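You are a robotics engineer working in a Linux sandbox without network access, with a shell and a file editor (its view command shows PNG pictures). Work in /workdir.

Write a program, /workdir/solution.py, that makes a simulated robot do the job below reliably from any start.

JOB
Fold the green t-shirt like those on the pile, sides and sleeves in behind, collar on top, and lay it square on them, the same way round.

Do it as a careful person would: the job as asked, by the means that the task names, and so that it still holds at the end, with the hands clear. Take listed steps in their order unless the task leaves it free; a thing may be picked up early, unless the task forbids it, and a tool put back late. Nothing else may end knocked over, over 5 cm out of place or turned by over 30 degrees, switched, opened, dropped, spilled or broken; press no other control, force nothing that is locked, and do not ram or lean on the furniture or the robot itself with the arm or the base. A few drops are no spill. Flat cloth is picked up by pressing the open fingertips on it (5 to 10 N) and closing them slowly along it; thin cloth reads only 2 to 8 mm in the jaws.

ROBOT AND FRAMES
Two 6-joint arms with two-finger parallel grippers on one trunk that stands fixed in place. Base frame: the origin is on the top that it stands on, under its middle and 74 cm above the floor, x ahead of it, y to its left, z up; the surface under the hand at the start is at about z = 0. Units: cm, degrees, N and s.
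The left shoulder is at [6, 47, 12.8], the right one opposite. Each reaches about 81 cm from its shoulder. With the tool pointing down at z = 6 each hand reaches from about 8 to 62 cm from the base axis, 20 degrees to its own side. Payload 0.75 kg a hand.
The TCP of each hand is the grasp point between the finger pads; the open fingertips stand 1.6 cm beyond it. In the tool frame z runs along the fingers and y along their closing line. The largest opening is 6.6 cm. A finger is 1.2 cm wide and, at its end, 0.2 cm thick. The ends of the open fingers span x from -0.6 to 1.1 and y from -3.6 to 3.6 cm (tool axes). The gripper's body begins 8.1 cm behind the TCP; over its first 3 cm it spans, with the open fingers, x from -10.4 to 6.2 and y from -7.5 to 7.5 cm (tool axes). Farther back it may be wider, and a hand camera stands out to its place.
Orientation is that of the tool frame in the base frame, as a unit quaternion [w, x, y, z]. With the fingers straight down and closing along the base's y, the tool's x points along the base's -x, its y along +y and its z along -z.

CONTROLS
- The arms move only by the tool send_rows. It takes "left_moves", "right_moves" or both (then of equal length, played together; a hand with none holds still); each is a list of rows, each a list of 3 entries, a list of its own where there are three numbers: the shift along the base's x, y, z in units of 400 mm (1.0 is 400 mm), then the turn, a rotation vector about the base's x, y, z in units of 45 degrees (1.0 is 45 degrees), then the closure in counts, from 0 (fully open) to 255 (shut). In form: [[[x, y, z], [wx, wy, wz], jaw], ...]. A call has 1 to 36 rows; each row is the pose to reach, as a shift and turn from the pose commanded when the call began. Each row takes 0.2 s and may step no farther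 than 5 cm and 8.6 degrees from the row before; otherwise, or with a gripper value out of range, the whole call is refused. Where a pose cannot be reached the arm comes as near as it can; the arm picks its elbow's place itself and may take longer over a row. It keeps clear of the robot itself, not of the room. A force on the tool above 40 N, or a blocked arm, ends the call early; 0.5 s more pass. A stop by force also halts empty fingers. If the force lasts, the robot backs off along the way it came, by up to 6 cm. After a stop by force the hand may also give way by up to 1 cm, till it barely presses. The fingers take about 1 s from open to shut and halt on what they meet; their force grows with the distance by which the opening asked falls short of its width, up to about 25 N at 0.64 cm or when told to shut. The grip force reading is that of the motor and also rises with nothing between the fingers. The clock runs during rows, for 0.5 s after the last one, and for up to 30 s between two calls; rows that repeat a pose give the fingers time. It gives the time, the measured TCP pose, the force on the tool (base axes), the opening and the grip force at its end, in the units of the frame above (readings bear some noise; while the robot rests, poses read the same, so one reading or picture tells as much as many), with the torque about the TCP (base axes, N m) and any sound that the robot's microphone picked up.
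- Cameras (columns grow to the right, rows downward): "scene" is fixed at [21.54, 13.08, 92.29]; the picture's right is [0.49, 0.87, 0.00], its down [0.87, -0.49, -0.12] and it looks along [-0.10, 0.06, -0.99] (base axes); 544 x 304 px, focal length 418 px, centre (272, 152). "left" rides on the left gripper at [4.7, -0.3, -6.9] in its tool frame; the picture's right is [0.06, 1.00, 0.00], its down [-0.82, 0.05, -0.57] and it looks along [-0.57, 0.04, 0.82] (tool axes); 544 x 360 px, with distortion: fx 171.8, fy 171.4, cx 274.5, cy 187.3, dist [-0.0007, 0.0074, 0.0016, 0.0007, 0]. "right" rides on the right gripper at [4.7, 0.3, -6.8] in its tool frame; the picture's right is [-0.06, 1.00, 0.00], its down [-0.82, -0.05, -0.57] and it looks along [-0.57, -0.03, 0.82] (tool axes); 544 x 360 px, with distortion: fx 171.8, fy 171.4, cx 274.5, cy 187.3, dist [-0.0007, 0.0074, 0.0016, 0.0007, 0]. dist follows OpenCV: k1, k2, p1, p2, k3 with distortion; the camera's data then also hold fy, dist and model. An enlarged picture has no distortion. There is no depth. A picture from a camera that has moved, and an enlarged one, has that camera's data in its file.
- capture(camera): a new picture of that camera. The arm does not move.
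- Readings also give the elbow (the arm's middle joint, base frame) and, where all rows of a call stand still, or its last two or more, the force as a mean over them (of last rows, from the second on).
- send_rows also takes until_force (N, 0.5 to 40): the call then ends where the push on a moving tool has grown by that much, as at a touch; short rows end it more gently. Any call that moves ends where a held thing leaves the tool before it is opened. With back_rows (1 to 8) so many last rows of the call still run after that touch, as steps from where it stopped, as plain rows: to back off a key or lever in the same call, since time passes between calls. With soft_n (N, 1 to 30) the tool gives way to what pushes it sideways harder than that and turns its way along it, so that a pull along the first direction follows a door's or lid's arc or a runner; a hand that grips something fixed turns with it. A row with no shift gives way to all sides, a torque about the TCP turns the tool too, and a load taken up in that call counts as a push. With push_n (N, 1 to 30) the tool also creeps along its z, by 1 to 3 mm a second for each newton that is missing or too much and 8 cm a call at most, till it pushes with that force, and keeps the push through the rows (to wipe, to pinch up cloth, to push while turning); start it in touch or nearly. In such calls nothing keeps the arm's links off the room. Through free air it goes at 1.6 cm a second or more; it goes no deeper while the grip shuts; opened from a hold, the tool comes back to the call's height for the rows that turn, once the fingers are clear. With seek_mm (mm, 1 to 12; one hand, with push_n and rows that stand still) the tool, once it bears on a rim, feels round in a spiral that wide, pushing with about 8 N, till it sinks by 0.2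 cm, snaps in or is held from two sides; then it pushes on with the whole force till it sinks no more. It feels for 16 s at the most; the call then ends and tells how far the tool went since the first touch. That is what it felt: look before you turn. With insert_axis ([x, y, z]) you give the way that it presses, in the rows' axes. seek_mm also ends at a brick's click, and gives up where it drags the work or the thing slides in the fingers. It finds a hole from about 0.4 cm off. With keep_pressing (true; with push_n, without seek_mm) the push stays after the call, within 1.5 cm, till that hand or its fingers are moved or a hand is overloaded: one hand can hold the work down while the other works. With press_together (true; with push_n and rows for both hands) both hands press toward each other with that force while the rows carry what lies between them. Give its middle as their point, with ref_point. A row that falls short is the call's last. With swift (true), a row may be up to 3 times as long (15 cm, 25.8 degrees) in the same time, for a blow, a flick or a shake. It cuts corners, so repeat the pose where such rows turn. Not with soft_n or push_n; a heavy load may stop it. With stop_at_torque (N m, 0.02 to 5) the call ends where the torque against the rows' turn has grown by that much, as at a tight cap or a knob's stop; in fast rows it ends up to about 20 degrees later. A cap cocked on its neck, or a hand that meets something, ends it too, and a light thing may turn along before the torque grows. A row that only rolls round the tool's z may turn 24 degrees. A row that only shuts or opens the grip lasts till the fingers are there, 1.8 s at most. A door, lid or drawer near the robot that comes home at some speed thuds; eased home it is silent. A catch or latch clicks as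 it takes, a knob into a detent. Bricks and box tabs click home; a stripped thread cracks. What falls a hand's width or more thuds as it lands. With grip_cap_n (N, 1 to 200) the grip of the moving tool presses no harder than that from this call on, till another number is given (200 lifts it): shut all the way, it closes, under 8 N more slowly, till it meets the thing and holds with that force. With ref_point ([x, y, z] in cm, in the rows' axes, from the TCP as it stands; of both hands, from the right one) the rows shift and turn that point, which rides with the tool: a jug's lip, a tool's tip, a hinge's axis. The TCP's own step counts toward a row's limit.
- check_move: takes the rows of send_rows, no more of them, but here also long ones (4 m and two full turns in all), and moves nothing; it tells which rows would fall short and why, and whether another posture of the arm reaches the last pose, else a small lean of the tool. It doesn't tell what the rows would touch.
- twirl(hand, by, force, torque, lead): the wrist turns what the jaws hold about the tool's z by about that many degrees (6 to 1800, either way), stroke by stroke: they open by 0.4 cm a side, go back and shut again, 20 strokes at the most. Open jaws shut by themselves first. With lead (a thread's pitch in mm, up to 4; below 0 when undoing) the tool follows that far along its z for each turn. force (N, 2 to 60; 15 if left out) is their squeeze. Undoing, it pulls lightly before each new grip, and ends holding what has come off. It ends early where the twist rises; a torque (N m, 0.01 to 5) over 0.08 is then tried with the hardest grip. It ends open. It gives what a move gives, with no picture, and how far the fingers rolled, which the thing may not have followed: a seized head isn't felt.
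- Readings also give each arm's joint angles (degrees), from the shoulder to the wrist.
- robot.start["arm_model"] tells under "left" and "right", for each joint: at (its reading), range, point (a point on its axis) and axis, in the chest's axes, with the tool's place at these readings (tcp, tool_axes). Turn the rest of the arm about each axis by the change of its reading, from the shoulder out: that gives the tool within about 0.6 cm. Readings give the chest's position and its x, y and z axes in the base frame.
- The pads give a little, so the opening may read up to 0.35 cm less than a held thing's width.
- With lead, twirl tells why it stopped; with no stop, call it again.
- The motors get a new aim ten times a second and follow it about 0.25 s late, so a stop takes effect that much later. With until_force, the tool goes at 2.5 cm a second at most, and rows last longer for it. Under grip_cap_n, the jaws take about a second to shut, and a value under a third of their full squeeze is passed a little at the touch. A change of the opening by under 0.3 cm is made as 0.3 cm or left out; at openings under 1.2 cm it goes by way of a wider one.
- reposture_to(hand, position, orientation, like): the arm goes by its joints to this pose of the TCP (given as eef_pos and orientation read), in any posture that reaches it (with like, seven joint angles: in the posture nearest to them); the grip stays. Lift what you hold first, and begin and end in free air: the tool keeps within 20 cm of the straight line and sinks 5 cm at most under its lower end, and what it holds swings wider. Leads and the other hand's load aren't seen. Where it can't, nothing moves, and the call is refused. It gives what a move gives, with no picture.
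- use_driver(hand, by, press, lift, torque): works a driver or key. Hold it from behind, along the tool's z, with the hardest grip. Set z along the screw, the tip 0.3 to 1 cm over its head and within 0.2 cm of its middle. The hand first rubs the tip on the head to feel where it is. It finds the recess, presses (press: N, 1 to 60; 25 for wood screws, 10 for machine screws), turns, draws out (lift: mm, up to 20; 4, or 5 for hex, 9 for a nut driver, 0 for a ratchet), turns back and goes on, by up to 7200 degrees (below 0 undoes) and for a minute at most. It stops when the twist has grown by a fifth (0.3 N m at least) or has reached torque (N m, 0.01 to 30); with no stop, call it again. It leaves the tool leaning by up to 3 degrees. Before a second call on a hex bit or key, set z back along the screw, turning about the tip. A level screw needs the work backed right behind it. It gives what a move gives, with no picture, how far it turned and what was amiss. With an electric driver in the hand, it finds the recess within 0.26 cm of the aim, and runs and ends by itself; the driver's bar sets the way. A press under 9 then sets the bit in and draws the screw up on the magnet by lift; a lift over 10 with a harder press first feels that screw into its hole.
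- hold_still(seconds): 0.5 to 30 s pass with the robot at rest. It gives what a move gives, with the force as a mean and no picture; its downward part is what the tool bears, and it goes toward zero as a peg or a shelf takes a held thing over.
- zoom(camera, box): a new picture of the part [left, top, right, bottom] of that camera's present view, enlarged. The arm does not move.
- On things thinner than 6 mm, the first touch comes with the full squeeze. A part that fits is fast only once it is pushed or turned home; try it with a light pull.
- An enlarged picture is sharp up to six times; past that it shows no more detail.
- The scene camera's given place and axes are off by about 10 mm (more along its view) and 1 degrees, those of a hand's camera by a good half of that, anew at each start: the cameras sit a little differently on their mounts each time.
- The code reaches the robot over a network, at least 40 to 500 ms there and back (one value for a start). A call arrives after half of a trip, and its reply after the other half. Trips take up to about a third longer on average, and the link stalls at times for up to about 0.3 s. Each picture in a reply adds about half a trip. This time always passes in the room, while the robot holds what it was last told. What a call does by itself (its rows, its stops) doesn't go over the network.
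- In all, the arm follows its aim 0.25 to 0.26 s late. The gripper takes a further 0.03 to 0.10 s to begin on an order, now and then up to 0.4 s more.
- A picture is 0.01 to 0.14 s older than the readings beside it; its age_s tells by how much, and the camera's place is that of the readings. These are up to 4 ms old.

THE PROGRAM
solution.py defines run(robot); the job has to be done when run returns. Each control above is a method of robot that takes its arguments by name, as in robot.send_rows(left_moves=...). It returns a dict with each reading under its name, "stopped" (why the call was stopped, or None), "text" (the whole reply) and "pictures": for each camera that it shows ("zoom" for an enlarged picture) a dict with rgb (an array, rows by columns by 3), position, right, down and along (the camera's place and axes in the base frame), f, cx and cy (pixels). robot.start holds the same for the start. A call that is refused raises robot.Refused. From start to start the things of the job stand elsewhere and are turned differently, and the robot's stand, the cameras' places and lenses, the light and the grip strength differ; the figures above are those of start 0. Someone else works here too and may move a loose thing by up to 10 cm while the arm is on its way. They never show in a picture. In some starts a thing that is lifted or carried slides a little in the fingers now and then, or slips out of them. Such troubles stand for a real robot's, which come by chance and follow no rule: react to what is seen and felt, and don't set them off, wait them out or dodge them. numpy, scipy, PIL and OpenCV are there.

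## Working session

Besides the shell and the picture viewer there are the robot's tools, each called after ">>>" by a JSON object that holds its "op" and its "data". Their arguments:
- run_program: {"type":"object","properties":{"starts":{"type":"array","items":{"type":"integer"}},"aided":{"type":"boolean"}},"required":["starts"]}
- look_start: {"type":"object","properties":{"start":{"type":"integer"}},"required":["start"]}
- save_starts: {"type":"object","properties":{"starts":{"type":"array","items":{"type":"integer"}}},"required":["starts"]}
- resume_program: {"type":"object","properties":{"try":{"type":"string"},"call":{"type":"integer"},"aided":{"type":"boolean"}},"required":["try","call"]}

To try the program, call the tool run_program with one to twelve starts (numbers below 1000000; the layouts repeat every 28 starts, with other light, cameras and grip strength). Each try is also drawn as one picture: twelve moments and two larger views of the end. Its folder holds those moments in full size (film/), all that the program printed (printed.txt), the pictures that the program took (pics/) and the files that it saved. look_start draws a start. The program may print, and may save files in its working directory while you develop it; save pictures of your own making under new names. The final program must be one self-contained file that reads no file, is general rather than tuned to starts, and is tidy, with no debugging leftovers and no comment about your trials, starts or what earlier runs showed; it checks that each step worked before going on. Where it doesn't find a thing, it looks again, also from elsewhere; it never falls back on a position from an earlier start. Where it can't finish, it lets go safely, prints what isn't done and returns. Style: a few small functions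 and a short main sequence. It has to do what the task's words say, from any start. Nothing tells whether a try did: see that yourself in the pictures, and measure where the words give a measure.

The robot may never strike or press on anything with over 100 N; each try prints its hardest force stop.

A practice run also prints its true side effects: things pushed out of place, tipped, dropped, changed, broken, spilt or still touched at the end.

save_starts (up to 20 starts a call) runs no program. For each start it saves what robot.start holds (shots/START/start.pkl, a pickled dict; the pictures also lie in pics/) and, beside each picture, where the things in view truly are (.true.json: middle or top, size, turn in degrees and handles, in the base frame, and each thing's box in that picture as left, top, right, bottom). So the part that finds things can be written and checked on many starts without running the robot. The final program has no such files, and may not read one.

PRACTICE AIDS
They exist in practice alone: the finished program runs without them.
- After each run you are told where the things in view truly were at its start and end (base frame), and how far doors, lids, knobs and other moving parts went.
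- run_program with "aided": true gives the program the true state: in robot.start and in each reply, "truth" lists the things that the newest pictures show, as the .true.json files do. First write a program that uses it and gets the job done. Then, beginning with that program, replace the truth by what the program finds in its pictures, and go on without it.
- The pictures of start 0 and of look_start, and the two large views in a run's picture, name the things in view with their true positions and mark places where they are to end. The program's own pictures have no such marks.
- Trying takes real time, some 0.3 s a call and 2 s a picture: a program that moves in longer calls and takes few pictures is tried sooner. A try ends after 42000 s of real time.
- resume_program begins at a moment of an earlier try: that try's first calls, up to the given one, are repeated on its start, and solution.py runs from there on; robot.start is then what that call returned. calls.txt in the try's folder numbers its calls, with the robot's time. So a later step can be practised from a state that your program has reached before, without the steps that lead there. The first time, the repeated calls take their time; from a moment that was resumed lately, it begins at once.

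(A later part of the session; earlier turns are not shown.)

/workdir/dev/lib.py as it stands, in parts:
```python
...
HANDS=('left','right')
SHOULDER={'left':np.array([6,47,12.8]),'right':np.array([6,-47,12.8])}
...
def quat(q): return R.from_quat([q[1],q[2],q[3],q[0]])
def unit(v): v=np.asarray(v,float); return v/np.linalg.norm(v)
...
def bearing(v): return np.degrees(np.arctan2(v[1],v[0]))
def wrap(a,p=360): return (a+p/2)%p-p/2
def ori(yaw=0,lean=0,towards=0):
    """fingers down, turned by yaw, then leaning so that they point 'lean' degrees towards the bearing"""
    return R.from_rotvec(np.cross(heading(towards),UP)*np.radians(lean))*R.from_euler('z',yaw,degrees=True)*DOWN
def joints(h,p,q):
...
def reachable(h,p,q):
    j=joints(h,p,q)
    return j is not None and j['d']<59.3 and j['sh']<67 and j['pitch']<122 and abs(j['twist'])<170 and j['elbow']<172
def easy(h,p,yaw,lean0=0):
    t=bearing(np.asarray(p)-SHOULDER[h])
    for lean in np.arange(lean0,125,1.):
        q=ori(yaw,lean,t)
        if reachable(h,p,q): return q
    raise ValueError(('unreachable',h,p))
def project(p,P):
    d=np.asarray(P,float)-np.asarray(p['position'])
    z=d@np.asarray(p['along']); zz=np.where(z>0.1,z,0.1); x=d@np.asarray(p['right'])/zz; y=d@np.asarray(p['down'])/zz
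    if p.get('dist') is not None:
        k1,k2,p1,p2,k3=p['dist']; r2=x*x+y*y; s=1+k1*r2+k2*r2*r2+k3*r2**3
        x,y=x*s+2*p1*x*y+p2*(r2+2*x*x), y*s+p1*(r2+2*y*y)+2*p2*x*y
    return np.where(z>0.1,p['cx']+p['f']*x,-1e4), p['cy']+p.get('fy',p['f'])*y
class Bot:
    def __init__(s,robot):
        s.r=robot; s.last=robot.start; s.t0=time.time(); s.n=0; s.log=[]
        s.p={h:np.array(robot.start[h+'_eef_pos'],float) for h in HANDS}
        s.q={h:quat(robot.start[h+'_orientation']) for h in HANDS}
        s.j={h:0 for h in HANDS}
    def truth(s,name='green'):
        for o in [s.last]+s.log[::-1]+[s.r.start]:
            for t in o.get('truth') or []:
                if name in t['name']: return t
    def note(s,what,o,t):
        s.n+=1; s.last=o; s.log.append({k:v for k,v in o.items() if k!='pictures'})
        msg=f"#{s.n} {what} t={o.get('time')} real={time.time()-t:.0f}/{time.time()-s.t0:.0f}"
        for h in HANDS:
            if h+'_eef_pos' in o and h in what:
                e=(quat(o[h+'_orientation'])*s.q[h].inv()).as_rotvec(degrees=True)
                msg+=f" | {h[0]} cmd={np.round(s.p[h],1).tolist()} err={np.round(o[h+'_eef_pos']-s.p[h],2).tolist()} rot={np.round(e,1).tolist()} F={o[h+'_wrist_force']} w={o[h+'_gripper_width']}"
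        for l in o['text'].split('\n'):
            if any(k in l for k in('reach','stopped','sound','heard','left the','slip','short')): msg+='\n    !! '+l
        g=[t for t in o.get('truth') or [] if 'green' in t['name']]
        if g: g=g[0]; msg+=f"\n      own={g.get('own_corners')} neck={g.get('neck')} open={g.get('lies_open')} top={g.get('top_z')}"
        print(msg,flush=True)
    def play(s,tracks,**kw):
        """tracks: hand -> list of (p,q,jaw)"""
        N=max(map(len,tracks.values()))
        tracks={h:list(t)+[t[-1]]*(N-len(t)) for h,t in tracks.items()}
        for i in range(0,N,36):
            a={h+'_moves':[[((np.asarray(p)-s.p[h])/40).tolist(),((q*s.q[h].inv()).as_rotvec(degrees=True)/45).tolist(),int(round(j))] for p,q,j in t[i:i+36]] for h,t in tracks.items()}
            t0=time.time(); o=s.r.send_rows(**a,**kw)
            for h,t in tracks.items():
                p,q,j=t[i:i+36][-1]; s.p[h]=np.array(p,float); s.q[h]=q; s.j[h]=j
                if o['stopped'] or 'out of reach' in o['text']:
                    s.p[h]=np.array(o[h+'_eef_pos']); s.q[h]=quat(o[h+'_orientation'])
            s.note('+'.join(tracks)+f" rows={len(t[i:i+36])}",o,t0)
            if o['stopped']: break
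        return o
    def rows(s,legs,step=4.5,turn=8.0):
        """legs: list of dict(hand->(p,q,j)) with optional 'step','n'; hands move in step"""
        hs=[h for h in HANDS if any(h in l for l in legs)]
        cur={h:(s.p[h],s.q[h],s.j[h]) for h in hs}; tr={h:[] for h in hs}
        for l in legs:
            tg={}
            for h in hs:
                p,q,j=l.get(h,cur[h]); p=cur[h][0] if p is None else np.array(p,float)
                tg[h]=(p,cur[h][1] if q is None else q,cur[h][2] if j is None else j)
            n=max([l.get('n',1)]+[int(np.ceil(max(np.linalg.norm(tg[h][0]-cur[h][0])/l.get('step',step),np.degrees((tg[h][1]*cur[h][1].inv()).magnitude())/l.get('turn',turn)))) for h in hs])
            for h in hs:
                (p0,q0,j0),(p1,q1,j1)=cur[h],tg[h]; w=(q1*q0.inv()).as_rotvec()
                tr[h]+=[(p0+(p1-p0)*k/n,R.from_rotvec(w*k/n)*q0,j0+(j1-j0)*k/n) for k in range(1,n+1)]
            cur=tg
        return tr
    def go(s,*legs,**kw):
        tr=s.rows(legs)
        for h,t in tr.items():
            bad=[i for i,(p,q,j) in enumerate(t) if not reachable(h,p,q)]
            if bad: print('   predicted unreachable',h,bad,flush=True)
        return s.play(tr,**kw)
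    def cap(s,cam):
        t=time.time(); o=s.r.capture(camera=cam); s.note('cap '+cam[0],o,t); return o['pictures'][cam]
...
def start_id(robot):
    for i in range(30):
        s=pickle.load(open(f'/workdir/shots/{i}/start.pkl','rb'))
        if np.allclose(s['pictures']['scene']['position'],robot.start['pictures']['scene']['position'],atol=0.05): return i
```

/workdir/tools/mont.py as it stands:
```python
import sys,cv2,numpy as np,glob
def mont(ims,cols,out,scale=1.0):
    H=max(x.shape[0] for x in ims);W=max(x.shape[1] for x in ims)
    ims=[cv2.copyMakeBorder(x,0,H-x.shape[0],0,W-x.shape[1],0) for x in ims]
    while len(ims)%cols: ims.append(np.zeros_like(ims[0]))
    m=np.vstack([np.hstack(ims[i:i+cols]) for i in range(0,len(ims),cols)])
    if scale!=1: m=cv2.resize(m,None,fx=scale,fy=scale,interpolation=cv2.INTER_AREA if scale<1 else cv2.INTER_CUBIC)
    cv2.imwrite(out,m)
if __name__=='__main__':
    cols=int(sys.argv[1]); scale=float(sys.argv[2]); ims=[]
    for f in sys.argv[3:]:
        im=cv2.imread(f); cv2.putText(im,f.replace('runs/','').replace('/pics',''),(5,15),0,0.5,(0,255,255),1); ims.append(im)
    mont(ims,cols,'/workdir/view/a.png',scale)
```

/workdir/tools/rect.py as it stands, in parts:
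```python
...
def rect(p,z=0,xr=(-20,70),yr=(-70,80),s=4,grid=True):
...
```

View /workdir/view/a.png

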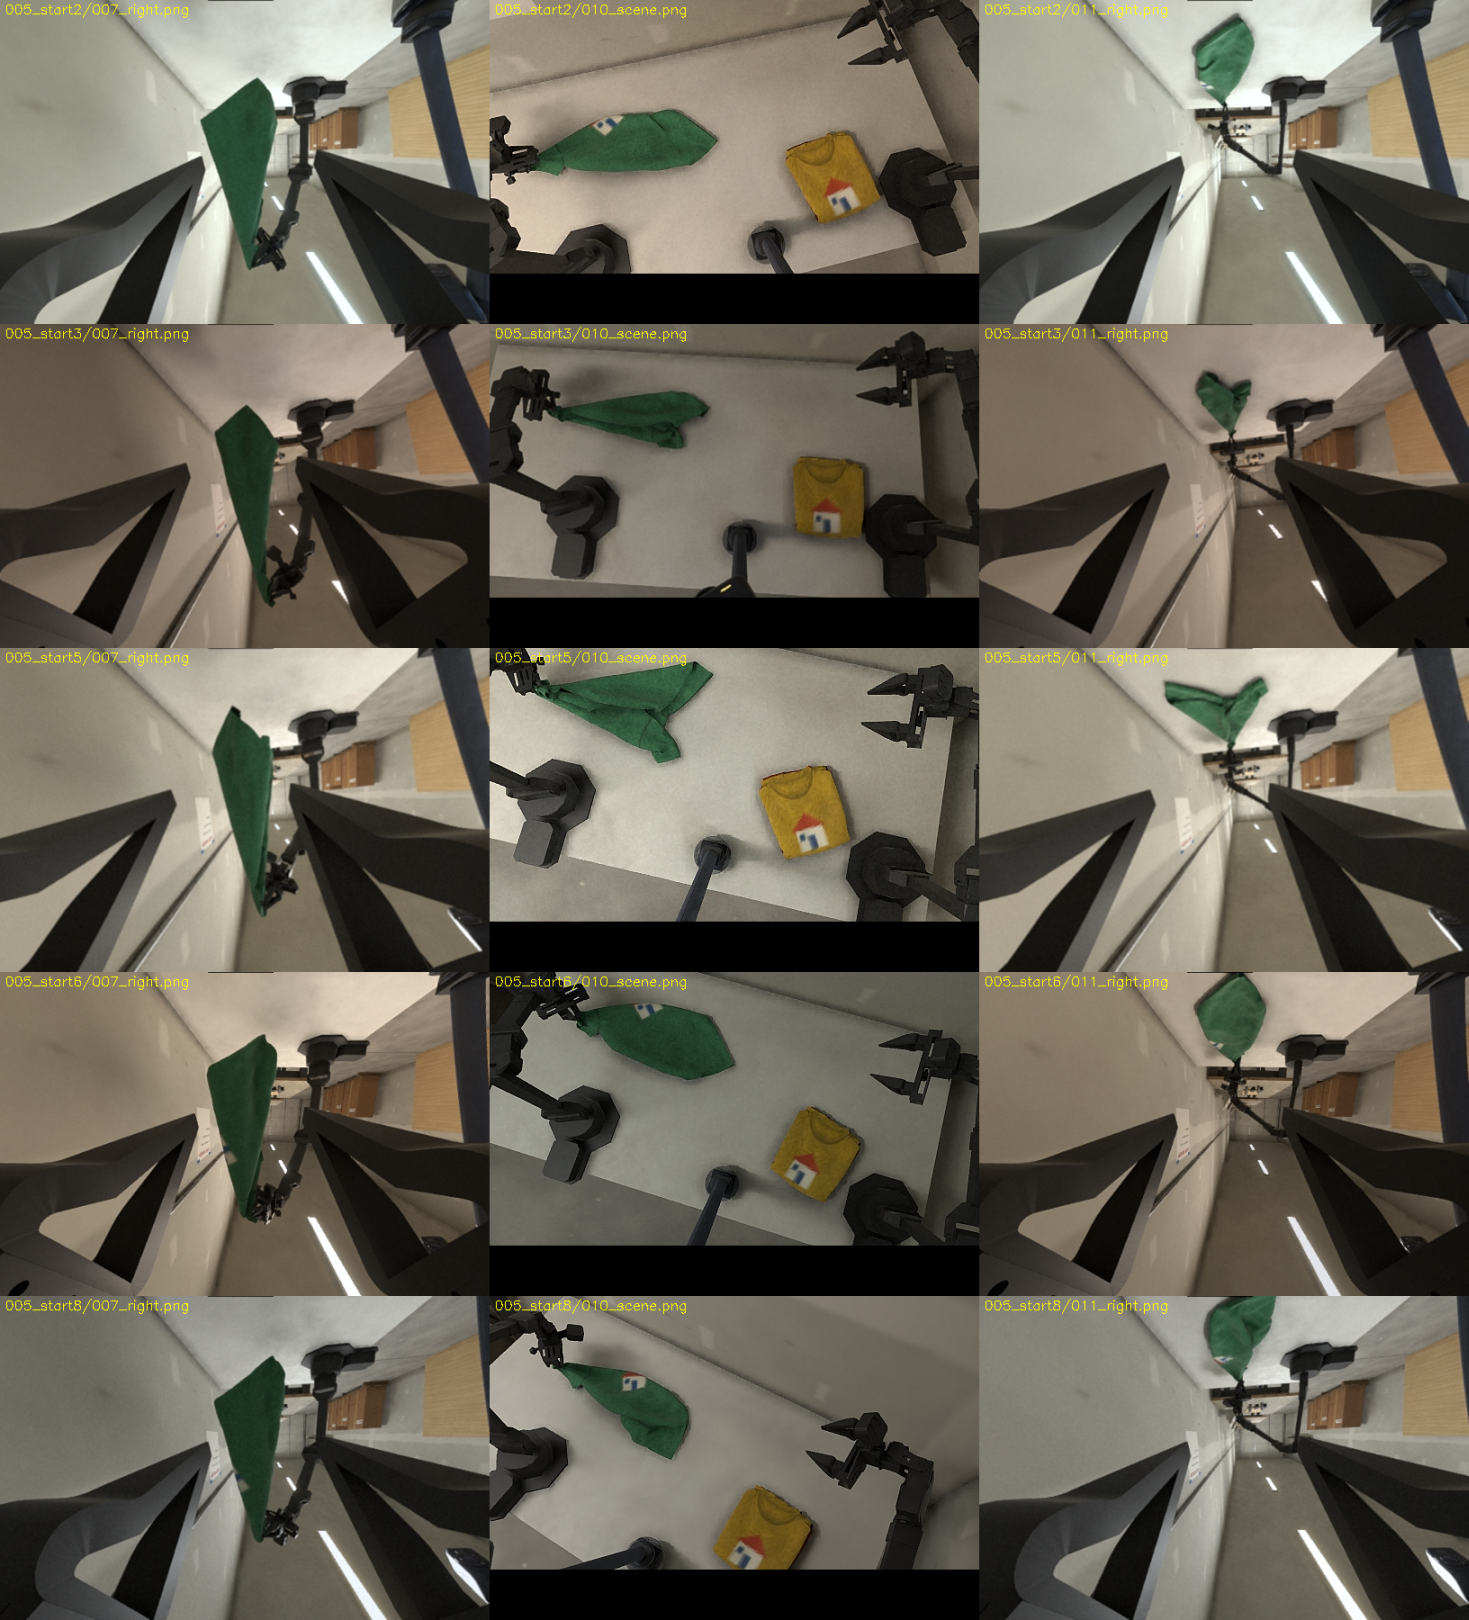

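```bash
cd /workdir; python3 - <<'E'
import re
s=open('dev/lib.py').read()
s=s.replace("        print(msg,flush=True)\n","        s.say(msg)\n")
s=s.replace("    def truth(s,","    def say(s,*a):\n        with open('log.txt','a') as f: print(*a,file=f)\n    def truth(s,")
s=s.replace("print('   predicted unreachable',h,bad,flush=True)","s.say('   predicted unreachable',h,bad)")
s=s.replace("        s.j={h:0 for h in HANDS}\n","        s.j={h:0 for h in HANDS}; s.yaw={h:0. for h in HANDS}\n")
s=s.replace("""                if o['stopped'] or 'out of reach' in o['text']:
                    s.p[h]=np.array(o[h+'_eef_pos']); s.q[h]=quat(o[h+'_orientation'])""","""                if 'as far along as the tool got' in o['text']: s.p[h][2]=o[h+'_eef_pos'][2]
                elif o['stopped'] or 'out of reach' in o['text']:
                    s.p[h]=np.array(o[h+'_eef_pos']); s.q[h]=quat(o[h+'_orientation'])""")
s=s.replace("    def cap(s,cam):","""    def fly(s,*legs,**kw):
        \"\"\"legs: hand -> (p,yaw[,lean0]); the lean is found for each piece\"\"\"
        cur={h:(s.p[h],s.yaw[h],0) for h in HANDS}; out=[]
        for l in legs:
            hs=[h for h in HANDS if h in l]; tg={h:(np.array(l[h][0],float),l[h][1],l[h][2] if len(l[h])>2 else 0) for h in hs}
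            n=max(1,int(round(max(np.linalg.norm(tg[h][0]-cur[h][0]) for h in hs)/14)))
            for k in range(1,n+1):
                d={x:l[x] for x in l if x not in HANDS}
                for h in hs:
                    p,y,e=[a+(b-a)*k/n for a,b in zip(cur[h],tg[h])]
                    d[h]=(p,easy(h,p,y,e),None)
                out.append(d)
            cur.update(tg)
        for h in HANDS: s.yaw[h]=cur[h][1]
        return s.go(*out,**kw)
    def snap(s,cam,name,box=None):
        p=s.cap(cam) if box is None else s.zoom(cam,box)
        pickle.dump(dict(pic=p,truth=s.last.get('truth'),reading=[l for l in s.log if 'time' in l][-1] if any('time' in l for l in s.log) else None,n=s.n),open(f'{s.n:03d}_{name}_{cam}.pkl','wb'))
        return p
    def cap(s,cam):""")
s=s.replace("step=4.5,turn=8.0","step=4.9,turn=8.4")
s+='''
def grasp_ori(h,p,yaw):
    """closing line level; leaning about it only as far as reach asks"""
    t=yaw if abs(wrap(bearing(np.asarray(p)-SHOULDER[h])-yaw))<90 else yaw+180
    for lean in range(0,50):
        q=ori(yaw,lean,t)
        if reachable(h,[p[0],p[1],1],q) and reachable(h,[p[0],p[1],9],q): return q,lean
    return None,None
def tip_drop(q):
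    c=np.array([[x,y,1.6] for x in(-0.6,1.1) for y in(-3.4,3.4)])
    return -q.apply(c)[:,2].min()
'''
open('dev/lib.py','w').write(s)
E
cat > solution.py <<'E'
import sys; sys.path.insert(0,'/workdir/dev')
from lib import *
V={2:dict(n=1,press=.3,gap=0,lay='slow'),3:dict(n=2,press=.3,gap=-4,lay='slow'),4:dict(n=8,press=.3,gap=0,lay='fast'),
   5:dict(n=12,press=.3,gap=-4,lay='fast'),6:dict(n=1,press=.15,gap=0,lay='fling'),8:dict(n=8,press=.15,gap=-4,lay='fling'),
   13:dict(n=12,press=.15,gap=0,lay='slow'),15:dict(n=1,press=.5,gap=-8,lay='slow'),17:dict(n=8,press=.5,gap=2,lay='slow'),
   18:dict(n=10,press=.3,gap=0,lay='shake'),20:dict(n=10,press=.2,gap=-4,lay='shake'),21:dict(n=10,press=.1,gap=2,lay='fast')}
def pick(b,h,p,yaw,v,name,via=()):
    for dy in (0,15,-15,30,-30,45,-45,60,-60,75,90):
        q,lean=grasp_ori(h,p,yaw+dy)
        if q is not None and lean<30: break
    yaw+=dy; b.say('pick',h,np.round(p,1),yaw,lean); b.yaw[h]=yaw
    d=tip_drop(q); xy=np.array([p[0],p[1],0])-q.apply([0,0,1.6])*[1,1,0]
    b.go(*via,{h:(xy+[0,0,12],q,0)})
    b.snap(h,name+'_hover')
    b.go({h:(xy+[0,0,d+1.8],q,0)})
    b.go({h:(xy+[0,0,d-1.0],q,0),'step':0.5},until_force=4)
    z=b.p[h]-[0,0,v['press']]
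    b.go({h:(z,q,0)},{h:(z,q,255),'n':v['n']})
    return xy
def own(b,k): return np.array(b.truth()['own_corners'][k])
def run(robot):
    b=Bot(robot); sid=start_id(robot); v=V[sid]; b.say('start',sid,v)
    g=b.truth(); tip=own(b,3); a=unit((tip-g['centre'])*[1,1,0]); yaw=wrap(bearing(a)-180)
    p=pick(b,'left',tip-2.5*a,yaw,v,'heap')
    b.fly({'left':([p[0]+4,p[1],18],yaw-10)},{'left':([24,10,38],-40)},{'left':([34,0,56],-60),'right':([36,-30,22],45)},
          {'left':([37,22,38],-75)},{'left':([38,40,18],-90)},{'left':([38,52,5],-90)})
    b.snap('scene','line')
    tip=own(b,1); a=unit((tip-b.p['left'])*[1,1,0])
    p=pick(b,'right',tip-2.5*a,bearing(-a),v,'hem')
    D=max(np.linalg.norm(b.p['left']-b.p['right']),51); b.say('diag',np.linalg.norm(b.p['left']-b.p['right']))
    def two(x,z,y0,D,e=0,**k): return dict(left=([x,y0+D/2,z],-90,e),right=([x,y0-D/2,z],90,e),**k)
    b.fly(two(34,18,22,D-2),two(20,36,16,D),two(30,28,16,D),two(40,16,16,D),two(47,4,16,D))
    b.go({'right':(None,None,0)})
    b.fly({'right':([45,-12,14],90)},{'right':([40,-28,24],60)})
    b.snap('scene','diag')
    tip=own(b,2); a=unit((tip-b.truth()['centre'])*[1,1,0])
    p=pick(b,'right',tip-2.5*a,bearing(-a),v,'sleeve')
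    D=47+v['gap']
    b.fly({'left':([44,41,22],-90),'right':([p[0]+6,p[1]-4,22],45)},two(42,47,13,D))
    b.snap('scene','hang'); b.snap('left','hang')
    if v['lay']=='shake':
        b.fly(two(42,37,13,D,step=10,turn=25),two(42,49,13,D,step=12,turn=25),two(42,37,13,D,step=12,turn=25),two(42,49,13,D,step=12,turn=25),swift=True)
    if v['lay'] in('slow','shake'):
        b.fly(two(47,40,13,D),two(40,28,13,D),two(30,14,12,D),two(21,6,11,D))
    elif v['lay']=='fast':
        k=dict(step=12,turn=25)
        b.fly(two(47,40,13,D,**k),two(40,26,13,D,**k),two(30,12,12,D,**k),two(21,6,11,D,**k),swift=True)
    else:
        k=dict(step=14.5,turn=25)
        b.fly(two(24,44,12,D))
        b.fly(two(48,36,13,D,**k),two(40,20,13,D,**k),two(30,10,12,D,**k),two(21,6,11,D,**k),swift=True)
    b.snap('scene','laidheld')
    b.go({'left':(None,None,0),'right':(None,None,0)})
    b.fly({'left':([23,36,18],-90),'right':([21,-14,18],90)},{'left':([30,56,30],-60),'right':([30,-40,30],60)})
    p=b.snap('scene','laid')
    u,w=project(p,np.array([[x,y,0] for x in(5,60) for y in(-18,44)]))
    b.snap('scene','laidzoom',[max(0,u.min()),max(0,w.min()),min(544,u.max()),min(304,w.max())])
    pickle.dump(b.log,open('log.pkl','wb'))
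E
cat > dev/mock.py <<'E'
"""Kinematic stand-in for the robot: checks row limits and reach only."""
import sys,pickle,json,os,copy; sys.path.insert(0,'/workdir/dev'); sys.path.insert(0,'/workdir')
from lib import *
class Mock:
    class Refused(Exception): pass
    def __init__(s,i,truths=None):
        s.start=pickle.load(open(f'/workdir/shots/{i}/start.pkl','rb'))
        s.start['truth']=json.load(open(f'/workdir/shots/{i}/pics/000_scene.true.json'))['things']
        s.st=dict(s.start); s.p={h:np.array(s.start[h+'_eef_pos']) for h in HANDS}; s.q={h:quat(s.start[h+'_orientation']) for h in HANDS}; s.t=0; s.truths=truths; s.k=0
    def reply(s,**k):
        o=dict(s.st); o['text']=''; o['time']=round(s.t,1)
        for h in HANDS:
            o[h+'_eef_pos']=s.p[h].tolist(); x,y,z,w=s.q[h].as_quat(); o[h+'_orientation']=[w,x,y,z]
        o['truth']=s.st['truth']; o.update(k); return o
    def send_rows(s,left_moves=None,right_moves=None,swift=False,until_force=None,**k):
        for h,m in(('left',left_moves),('right',right_moves)):
            if m is None: continue
            assert 1<=len(m)<=36; p0,q0=s.p[h],s.q[h]
            for d,w,j in m:
                p=p0+np.array(d)*40; q=R.from_rotvec(np.array(w)*45,degrees=True)*q0; f=3 if swift else 1
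                assert np.linalg.norm(p-s.p[h])<=5*f and np.degrees((q*s.q[h].inv()).magnitude())<=8.6*f and 0<=j<=255
                s.p[h],s.q[h]=p,q; J=joints(h,p,q)
                if J is None or J['pitch']>126 or J['sh']>70 or abs(J['twist'])>175: print('UNREACH',h,np.round(p),J)
        s.t+=0.2*len(left_moves or right_moves)+0.7
        return s.reply()
    def capture(s,camera):
        s.t+=.4
        if camera=='scene' and s.truths and s.k<len(s.truths):
            t=copy.deepcopy(s.st['truth']); t[0].update(s.truths[s.k]); s.st['truth']=t; s.k+=1
        return s.reply(pictures=s.start['pictures'])
    def zoom(s,camera,box): s.t+=.4; return s.reply(pictures={'zoom':s.start['pictures'][camera]})
E
mkdir -p /tmp/m && cd /tmp/m && rm -f * && python3 - <<'E'
import sys; sys.path.insert(0,'/workdir/dev')
from mock import *
import solution
for i in solution.V:
    m=Mock(i,[dict(own_corners=[[40,20,1],[33,-1,0],[36,20,0],[38,52,5]],centre=[37,27,1]),dict(own_corners=[[28,20,1],[47,-10,0],[15,9,0],[47,42,5]],centre=[36,14,1])]); solution.run(m); print(i,m.t)
E
grep -B1 -A1 "predicted\|pick" log.txt | cut -c1-200 | head -40
```

```text
2 51.69999999999999
3 52.49999999999999
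4 54.499999999999986
5 56.29999999999999
6 51.399999999999984
8 55.59999999999999
13 58.69999999999999
15 51.29999999999999
17 55.899999999999984
18 59.59999999999999
20 59.39999999999999
21 55.29999999999999
start 2 {'n': 1, 'press': 0.3, 'gap': 0, 'lay': 'slow'}
pick left [ 3.1 17.5  0.7] 1.177144885982102 0
#1 left rows=8 t=2.3 real=0/0 | l cmd=[3.1, 17.5, 12.0] err=[0.0, 0.0, 0.0] rot=[-0.0, 0.0, 0.0] F=[0.6, -0.4, -0.1] w=6.6
--
      own=[[17.6, 12.2, 0.6], [12.8, 14.8, 0.2], [18.5, 18.7, 0.1], [0.6, 17.4, 0.7]] neck=[11.3, 21.6, 0.2] open=0.2 top=8.0
   predicted unreachable left [10, 11, 12, 13, 25, 26, 27, 28]
#6 left+right rows=36 t=14.7 real=0/0 | l cmd=[38.0, 40.0, 18.0] err=[0.0, 0.0, 0.0] rot=[0.0, 0.0, 0.0] F=[0.6, -0.4, -0.1] w=6.6 | r cmd=[36.0, -30.0, 22.0] err=[0.0, 0.0, 0.0] rot=[0.0, 0.0, 0.0] F
--
      own=[[40, 20, 1], [33, -1, 0], [36, 20, 0], [38, 52, 5]] neck=[11.3, 21.6, 0.2] open=0.2 top=8.0
pick right [33.2  1.5  0. ] 84.61068824002659 0
#9 right rows=7 t=18.7 real=0/0 | r cmd=[33.2, 1.5, 12.0] err=[0.0, 0.0, 0.0] rot=[0.0, 0.0, 0.0] F=[-0.7, -0.6, -0.3] w=6.6
--
      own=[[28, 20, 1], [47, -10, 0], [15, 9, 0], [47, 42, 5]] neck=[11.3, 21.6, 0.2] open=0.2 top=8.0
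pick right [17.4  9.6  0. ] 13.3924977537511 5
   predicted unreachable right [9]
#18 right rows=10 t=34.0 real=0/0 | r cmd=[17.3, 9.5, 12.0] err=[0.0, 0.0, 0.0] rot=[0.0, 0.0, -0.0] F=[-0.7, -0.6, -0.3] w=6.6
--
start 3 {'n': 2, 'press': 0.3, 'gap': -4, 'lay': 'slow'}
pick left [ 8.2 16.9  0.7] 9.849014511117048 0
#1 left rows=10 t=2.7 real=0/0 | l cmd=[8.2, 16.9, 12.0] err=[0.0, 0.0, 0.0] rot=[-0.0, -0.0, -0.0] F=[-0.5, 0.7, -0.4] w=6.6
--
      own=[[23.3, 13.9, 0.6], [18.2, 15.8, 0.2], [23.3, 20.5, 0.1], [5.7, 16.5, 0.7]] neck=[15.7, 22.3, 0.2] open=0.2 top=8.0
   predicted unreachable left [10, 11, 12, 13, 25, 26, 27, 28]
#6 left+right rows=36 t=15.3 real=0/0 | l cmd=[38.0, 40.0, 18.0] err=[0.0, 0.0, 0.0] rot=[0.0, 0.0, -0.0] F=[-0.5, 0.7, -0.4] w=6.6 | r cmd=[36.0, -30.0, 22.0] err=[0.0, 0.0, 0.0] rot=[0.0, -0.0, 0.0]
--
      own=[[40, 20, 1], [33, -1, 0], [36, 20, 0], [38, 52, 5]] neck=[15.7, 22.3, 0.2] open=0.2 top=8.0
pick right [33.2  1.5  0. ] 84.61068824002659 0
#9 right rows=7 t=19.3 real=0/0 | r cmd=[33.2, 1.5, 12.0] err=[0.0, 0.0, 0.0] rot=[0.0, -0.0, 0.0] F=[0.0, -0.2, 0.7] w=6.6
--
      own=[[28, 20, 1], [47, -10, 0], [15, 9, 0], [47, 42, 5]] neck=[15.7, 22.3, 0.2] open=0.2 top=8.0
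pick right [17.4  9.6  0. ] 13.3924977537511 5
   predicted unreachable right [9]
#18 right rows=10 t=34.8 real=0/0 | r cmd=[17.3, 9.5, 12.0] err=[0.0, 0.0, 0.0] rot=[0.0, 0.0, -0.0] F=[0.0, -0.2, 0.7] w=6.6
--
start 4 {'n': 8, 'press': 0.3, 'gap': 0, 'lay': 'fast'}
pick left [ 5.3 15.2  0.7] 7.907162702958431 0
#1 left rows=9 t=2.5 real=0/0 | l cmd=[5.3, 15.2, 12.0] err=[0.0, 0.0, 0.0] rot=[-0.0, -0.0, -0.0] F=[0.3, -0.1, -0.3] w=6.6
--
      own=[[20.2, 11.7, 0.6], [15.2, 13.7, 0.2], [20.4, 18.3, 0.1], [2.8, 14.9, 0.7]] neck=[12.9, 20.4, 0.2] open=0.2 top=8.0
   predicted unreachable left [10, 11, 12, 13, 25, 26, 27, 28]
```

>>> {"op": "run_program", "data": {"starts": [2,3,4,5,6,8,13,15,17,18,20,21], "aided": true}}

```text
start 2: the program ran to its end; ended at 63 s after 31 calls; force stops 0; side effects: none; picture: runs/006_start2/film.png
truly, at the start (base frame, cm): green t-shirt middle [15.2, 17.7, 2.6], its own corners (two of the hem, then the upper outer ends) [[17.6, 12.2, 0.6], [12.8, 14.8, 0.2], [18.5, 18.7, 0.1], [0.6, 17.4, 0.7]], the middle of its top edge [11.3, 21.6, 0.2], 20% lying open; folded yellow t-shirt middle [13.8, -23.0, 3.1], turned -80.0 degrees; folded red t-shirt middle [15.1, -22.9, 1.0], turned -83.0 degrees
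truly, at the end (base frame, cm): green t-shirt middle [31.8, 11.0, 1.0], its own corners (two of the hem, then the upper outer ends) [[50.5, 29.6, 0.2], [50.6, -5.0, 0.2], [20.2, -14.2, 4.5], [18.4, 35.5, 0.3]], the middle of its top edge [28.3, 10.6, 0.2], 66% lying open; folded yellow t-shirt middle [13.8, -23.0, 3.1], turned -80.0 degrees; folded red t-shirt middle [15.1, -22.9, 1.0], turned -83.0 degrees

start 3: the program ran to its end; ended at 59 s after 31 calls; force stops 0; side effects: none; picture: runs/006_start3/film.png
truly, at the start (base frame, cm): green t-shirt middle [20.1, 19.0, 2.6], its own corners (two of the hem, then the upper outer ends) [[23.3, 13.9, 0.6], [18.2, 15.8, 0.2], [23.3, 20.5, 0.1], [5.7, 16.5, 0.7]], the middle of its top edge [15.7, 22.3, 0.2], 20% lying open; folded yellow t-shirt middle [13.9, -25.1, 3.1], turned -90.0 degrees; folded red t-shirt middle [14.8, -26.0, 1.0], turned -93.0 degrees
truly, at the end (base frame, cm): green t-shirt middle [31.6, 11.1, 1.0], its own corners (two of the hem, then the upper outer ends) [[48.8, 28.5, 0.2], [49.9, -5.1, 0.1], [20.7, -14.4, 0.6], [18.7, 35.4, 0.2]], the middle of its top edge [26.8, 10.9, 0.2], 65% lying open; folded yellow t-shirt middle [13.9, -25.1, 3.1], turned -90.0 degrees; folded red t-shirt middle [14.8, -26.0, 1.0], turned -93.0 degrees

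start 4: the program ran to its end; ended at 71 s after 31 calls; force stops 0; side effects: none; picture: runs/006_start4/film.png
truly, at the start (base frame, cm): green t-shirt middle [17.2, 16.9, 2.6], its own corners (two of the hem, then the upper outer ends) [[20.2, 11.7, 0.6], [15.2, 13.7, 0.2], [20.4, 18.3, 0.1], [2.8, 14.9, 0.7]], the middle of its top edge [12.9, 20.4, 0.2], 20% lying open; folded yellow t-shirt middle [14.2, -25.5, 3.1], turned -104.0 degrees
truly, at the end (base frame, cm): green t-shirt middle [31.7, 9.7, 0.9], its own corners (two of the hem, then the upper outer ends) [[42.5, 25.1, 0.2], [45.4, -6.6, 0.2], [19.1, -15.1, 0.1], [21.6, 35.9, 0.1]], the middle of its top edge [27.3, 9.8, 0.2], 63% lying open; folded yellow t-shirt middle [14.2, -25.5, 3.1], turned -104.0 degrees; folded red t-shirt middle [15.0, -26.8, 1.0], turned -107.0 degrees

start 5: the program ran to its end; ended at 69 s after 31 calls; force stops 0; side effects: none; picture: runs/006_start5/film.png
truly, at the start (base frame, cm): green t-shirt middle [22.3, 19.6, 2.6], its own corners (two of the hem, then the upper outer ends) [[24.4, 14.0, 0.6], [19.8, 16.9, 0.2], [25.7, 20.5, 0.1], [7.7, 20.0, 0.7]], the middle of its top edge [18.6, 23.8, 0.2], 20% lying open; folded yellow t-shirt middle [17.0, -21.8, 3.1], turned -61.0 degrees; folded red t-shirt middle [18.3, -21.9, 1.0], turned -63.0 degrees
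truly, at the end (base frame, cm): green t-shirt middle [25.8, 5.8, 1.7], its own corners (two of the hem, then the upper outer ends) [[25.9, -3.2, 0.2], [37.5, -17.0, 0.6], [22.7, -13.3, 4.5], [20.4, 36.3, 0.6]], the middle of its top edge [29.2, 10.6, 0.2], 36% lying open; folded yellow t-shirt middle [17.0, -21.8, 3.1], turned -61.0 degrees; folded red t-shirt middle [18.3, -21.9, 1.0], turned -63.0 degrees

start 6: the program ran to its end; ended at 62 s after 32 calls; force stops 0; side effects: none; picture: runs/006_start6/film.png
truly, at the start (base frame, cm): green t-shirt middle [20.8, 15.9, 2.6], its own corners (two of the hem, then the upper outer ends) [[20.9, 10.0, 0.6], [17.5, 14.2, 0.2], [24.3, 15.6, 0.1], [7.2, 21.2, 0.7]], the middle of its top edge [18.7, 21.1, 0.2], 21% lying open; folded yellow t-shirt middle [16.4, -23.8, 3.1], turned -106.0 degrees; folded red t-shirt middle [17.2, -25.0, 1.0], turned -108.0 degrees
truly, at the end (base frame, cm): green t-shirt middle [30.4, 11.9, 0.9], its own corners (two of the hem, then the upper outer ends) [[45.5, 27.3, 0.2], [37.5, -2.8, 0.1], [19.1, -13.1, 0.1], [19.6, 37.9, 0.2]], the middle of its top edge [25.4, 12.3, 0.2], 61% lying open; folded yellow t-shirt middle [16.4, -23.8, 3.1], turned -106.0 degrees; folded red t-shirt middle [17.2, -25.0, 1.0], turned -108.0 degrees

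start 8: the program ran to its end; ended at 72 s after 32 calls; force stops 0; side effects: none; picture: runs/006_start8/film.png
truly, at the start (base frame, cm): green t-shirt middle [23.6, 18.2, 2.6], its own corners (two of the hem, then the upper outer ends) [[24.8, 12.4, 0.6], [20.7, 15.8, 0.2], [27.0, 18.6, 0.1], [9.2, 20.8, 0.7]], the middle of its top edge [20.5, 22.9, 0.2], 20% lying open; folded yellow t-shirt middle [20.5, -24.1, 3.1], turned -93.0 degrees; folded red t-shirt middle [21.4, -25.3, 1.0], turned -96.0 degrees
truly, at the end (base frame, cm): green t-shirt middle [25.6, 6.3, 1.3], its own corners (two of the hem, then the upper outer ends) [[17.7, -3.8, 2.7], [48.4, -7.9, 0.8], [19.3, -12.7, 0.7], [19.3, 36.0, 0.6]], the middle of its top edge [25.5, 10.1, 0.2], 38% lying open; folded yellow t-shirt middle [20.5, -24.1, 3.1], turned -93.0 degrees; folded red t-shirt middle [21.4, -25.3, 1.0], turned -96.0 degrees

start 13: the program ran to its end; ended at 85 s after 31 calls; force stops 0; side effects: none; picture: runs/006_start13/film.png
truly, at the start (base frame, cm): green t-shirt middle [17.0, 16.8, 2.6], its own corners (two of the hem, then the upper outer ends) [[20.4, 11.9, 0.6], [15.2, 13.5, 0.2], [20.1, 18.5, 0.1], [2.7, 13.7, 0.7]], the middle of its top edge [12.4, 20.0, 0.2], 20% lying open; folded yellow t-shirt middle [11.4, -22.2, 3.1], turned -80.0 degrees; folded red t-shirt middle [12.8, -22.0, 1.0], turned -82.0 degrees
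truly, at the end (base frame, cm): green t-shirt middle [31.4, 10.5, 0.9], its own corners (two of the hem, then the upper outer ends) [[47.9, 27.1, 0.2], [48.4, -5.7, 1.0], [21.4, -14.4, 5.0], [19.3, 35.8, 0.4]], the middle of its top edge [26.0, 10.0, 0.2], 67% lying open; folded yellow t-shirt middle [11.4, -22.2, 3.1], turned -80.0 degrees; folded red t-shirt middle [12.8, -22.0, 1.0], turned -82.0 degrees

start 15: the program ran to its end; ended at 66 s after 31 calls; force stops 0; side effects: none; picture: runs/006_start15/film.png
truly, at the start (base frame, cm): green t-shirt middle [22.4, 19.1, 2.6], its own corners (two of the hem, then the upper outer ends) [[22.3, 13.1, 0.6], [19.1, 17.4, 0.2], [25.9, 18.7, 0.1], [9.0, 24.8, 0.7]], the middle of its top edge [20.5, 24.3, 0.2], 21% lying open; folded yellow t-shirt middle [19.0, -22.7, 3.1], turned -94.0 degrees; folded red t-shirt middle [19.9, -24.0, 1.0], turned -97.0 degrees
truly, at the end (base frame, cm): green t-shirt middle [25.4, 5.1, 1.9], its own corners (two of the hem, then the upper outer ends) [[28.0, -3.8, 0.2], [31.3, -14.4, 6.1], [21.3, -11.5, 2.8], [21.5, 34.3, 1.2]], the middle of its top edge [31.0, 11.6, 0.2], 29% lying open; folded yellow t-shirt middle [19.0, -22.7, 3.1], turned -94.0 degrees; folded red t-shirt middle [19.9, -24.0, 1.0], turned -97.0 degrees

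start 17: the program ran to its end; ended at 59 s after 31 calls; force stops 0; side effects: none; picture: runs/006_start17/film.png
truly, at the start (base frame, cm): green t-shirt middle [19.2, 15.3, 2.6], its own corners (two of the hem, then the upper outer ends) [[21.7, 9.9, 0.6], [16.9, 12.3, 0.2], [22.5, 16.4, 0.1], [4.6, 14.6, 0.7]], the middle of its top edge [15.2, 19.2, 0.2], 20% lying open; folded yellow t-shirt middle [18.6, -25.5, 3.1], turned -95.0 degrees; folded red t-shirt middle [19.5, -26.8, 1.0], turned -97.0 degrees
truly, at the end (base frame, cm): green t-shirt middle [28.8, 13.1, 0.9], its own corners (two of the hem, then the upper outer ends) [[48.1, 29.7, 0.4], [47.9, -3.4, 0.7], [19.7, -13.7, 0.1], [17.4, 38.0, 0.4]], the middle of its top edge [24.6, 12.4, 0.2], 67% lying open; folded yellow t-shirt middle [18.6, -25.5, 3.1], turned -95.0 degrees; folded red t-shirt middle [19.5, -26.8, 1.0], turned -97.0 degrees

start 18: the program ran to its end; ended at 80 s after 32 calls; force stops 0; side effects: none; picture: runs/006_start18/film.png
truly, at the start (base frame, cm): green t-shirt middle [19.1, 13.0, 2.6], its own corners (two of the hem, then the upper outer ends) [[20.3, 7.2, 0.6], [16.2, 10.6, 0.2], [22.5, 13.4, 0.1], [4.7, 15.5, 0.7]], the middle of its top edge [16.0, 17.7, 0.2], 21% lying open; folded yellow t-shirt middle [10.4, -21.6, 3.1], turned -84.0 degrees; folded red t-shirt middle [11.8, -21.9, 1.0], turned -87.0 degrees
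truly, at the end (base frame, cm): green t-shirt middle [30.2, 12.4, 1.0], its own corners (two of the hem, then the upper outer ends) [[51.1, 29.8, 0.2], [48.8, -3.2, 0.5], [20.9, -12.9, 4.7], [17.9, 37.1, 0.2]], the middle of its top edge [23.6, 11.5, 0.2], 71% lying open; folded yellow t-shirt middle [10.4, -21.6, 3.1], turned -84.0 degrees; folded red t-shirt middle [11.8, -21.9, 1.0], turned -87.0 degrees

start 20: the program ran to its end; ended at 77 s after 32 calls; force stops 0; side effects: none; picture: runs/006_start20/film.png
truly, at the start (base frame, cm): green t-shirt middle [17.6, 14.8, 2.6], its own corners (two of the hem, then the upper outer ends) [[18.3, 8.9, 0.6], [14.5, 12.7, 0.2], [21.1, 14.9, 0.1], [3.5, 18.6, 0.7]], the middle of its top edge [15.0, 19.7, 0.2], 20% lying open; folded yellow t-shirt middle [16.5, -22.0, 3.1], turned -99.0 degrees; folded red t-shirt middle [17.3, -23.6, 1.0], turned -102.0 degrees
truly, at the end (base frame, cm): green t-shirt middle [23.8, 4.4, 1.7], its own corners (two of the hem, then the upper outer ends) [[22.8, -5.1, 0.1], [28.1, -13.9, 0.9], [22.2, -12.3, 4.7], [18.5, 35.0, 1.2]], the middle of its top edge [26.5, 9.5, 0.2], 32% lying open; folded yellow t-shirt middle [16.5, -22.0, 3.1], turned -99.0 degrees; folded red t-shirt middle [17.3, -23.6, 1.0], turned -102.0 degrees

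start 21: the program ran to its end; ended at 68 s after 31 calls; force stops 0; side effects: none; picture: runs/006_start21/film.png
truly, at the start (base frame, cm): green t-shirt middle [20.8, 18.2, 2.6], its own corners (two of the hem, then the upper outer ends) [[22.2, 12.4, 0.6], [18.0, 15.7, 0.2], [24.2, 18.6, 0.1], [6.3, 20.1, 0.7]], the middle of its top edge [17.5, 22.7, 0.2], 20% lying open; folded yellow t-shirt middle [22.9, -23.0, 3.1], turned -103.0 degrees; folded red t-shirt middle [23.6, -24.3, 1.0], turned -106.0 degrees
truly, at the end (base frame, cm): green t-shirt middle [30.7, 10.5, 0.9], its own corners (two of the hem, then the upper outer ends) [[42.3, 25.8, 0.2], [47.7, -6.5, 0.3], [21.6, -14.6, 4.6], [19.5, 36.5, 0.2]], the middle of its top edge [27.2, 10.3, 0.2], 63% lying open; folded yellow t-shirt middle [22.9, -23.0, 3.1], turned -103.0 degrees; folded red t-shirt middle [23.6, -24.3, 1.0], turned -106.0 degrees
```

```bash
cd /workdir; cat > tools/views.py <<'E'
import sys,pickle,glob,cv2,numpy as np
sys.path.insert(0,'/workdir/tools')
from rect import rect
from mont import mont
# usage: views.py run name cols scale [x0 x1 y0 y1]
run,name,cols,s=sys.argv[1],sys.argv[2],int(sys.argv[3]),float(sys.argv[4])
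ext=[float(x) for x in sys.argv[5:9]] or [0,62,-25,55]
ims=[]
for d in sorted(glob.glob(f'runs/{run}_start*'),key=lambda d:int(d.split('start')[1])):
    for nm in name.split(','):
      for f in sorted(glob.glob(f'{d}/*_{nm}_*.pkl')):
        D=pickle.load(open(f,'rb')); im=rect(D['pic'],0.5,ext[:2],ext[2:],s)
        im=cv2.convertScaleAbs(im,alpha=1.3)
        g=[t for t in D['truth'] or [] if 'green' in t['name']]
        if g and 'own_corners' in g[0]:
            for k,c in enumerate(g[0]['own_corners']+[g[0]['neck']]):
                cv2.circle(im,(int((ext[3]-c[1])*s),int((ext[1]-c[0])*s)),3,[(0,0,255),(0,128,255),(255,0,0),(255,0,255),(255,255,255)][k],-1)
        cv2.putText(im,d.split('start')[1]+' '+nm,(25,30),0,0.6,(0,0,255),2); ims.append(im)
mont(ims,cols,'view/a.png')
E
python3 tools/views.py 006 diag,laidzoom 4 4.2; for s in 2 3 4 5 6 8 13 15 17 18 20 21; do head -1 runs/006_start$s/log.txt; done
```

```text
start 2 {'n': 1, 'press': 0.3, 'gap': 0, 'lay': 'slow'}
start 3 {'n': 2, 'press': 0.3, 'gap': -4, 'lay': 'slow'}
start 4 {'n': 8, 'press': 0.3, 'gap': 0, 'lay': 'fast'}
start 5 {'n': 12, 'press': 0.3, 'gap': -4, 'lay': 'fast'}
start 6 {'n': 1, 'press': 0.15, 'gap': 0, 'lay': 'fling'}
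start 8 {'n': 8, 'press': 0.15, 'gap': -4, 'lay': 'fling'}
start 13 {'n': 12, 'press': 0.15, 'gap': 0, 'lay': 'slow'}
start 15 {'n': 1, 'press': 0.5, 'gap': -8, 'lay': 'slow'}
start 17 {'n': 8, 'press': 0.5, 'gap': 2, 'lay': 'slow'}
start 18 {'n': 10, 'press': 0.3, 'gap': 0, 'lay': 'shake'}
start 20 {'n': 10, 'press': 0.2, 'gap': -4, 'lay': 'shake'}
start 21 {'n': 10, 'press': 0.1, 'gap': 2, 'lay': 'fast'}
```

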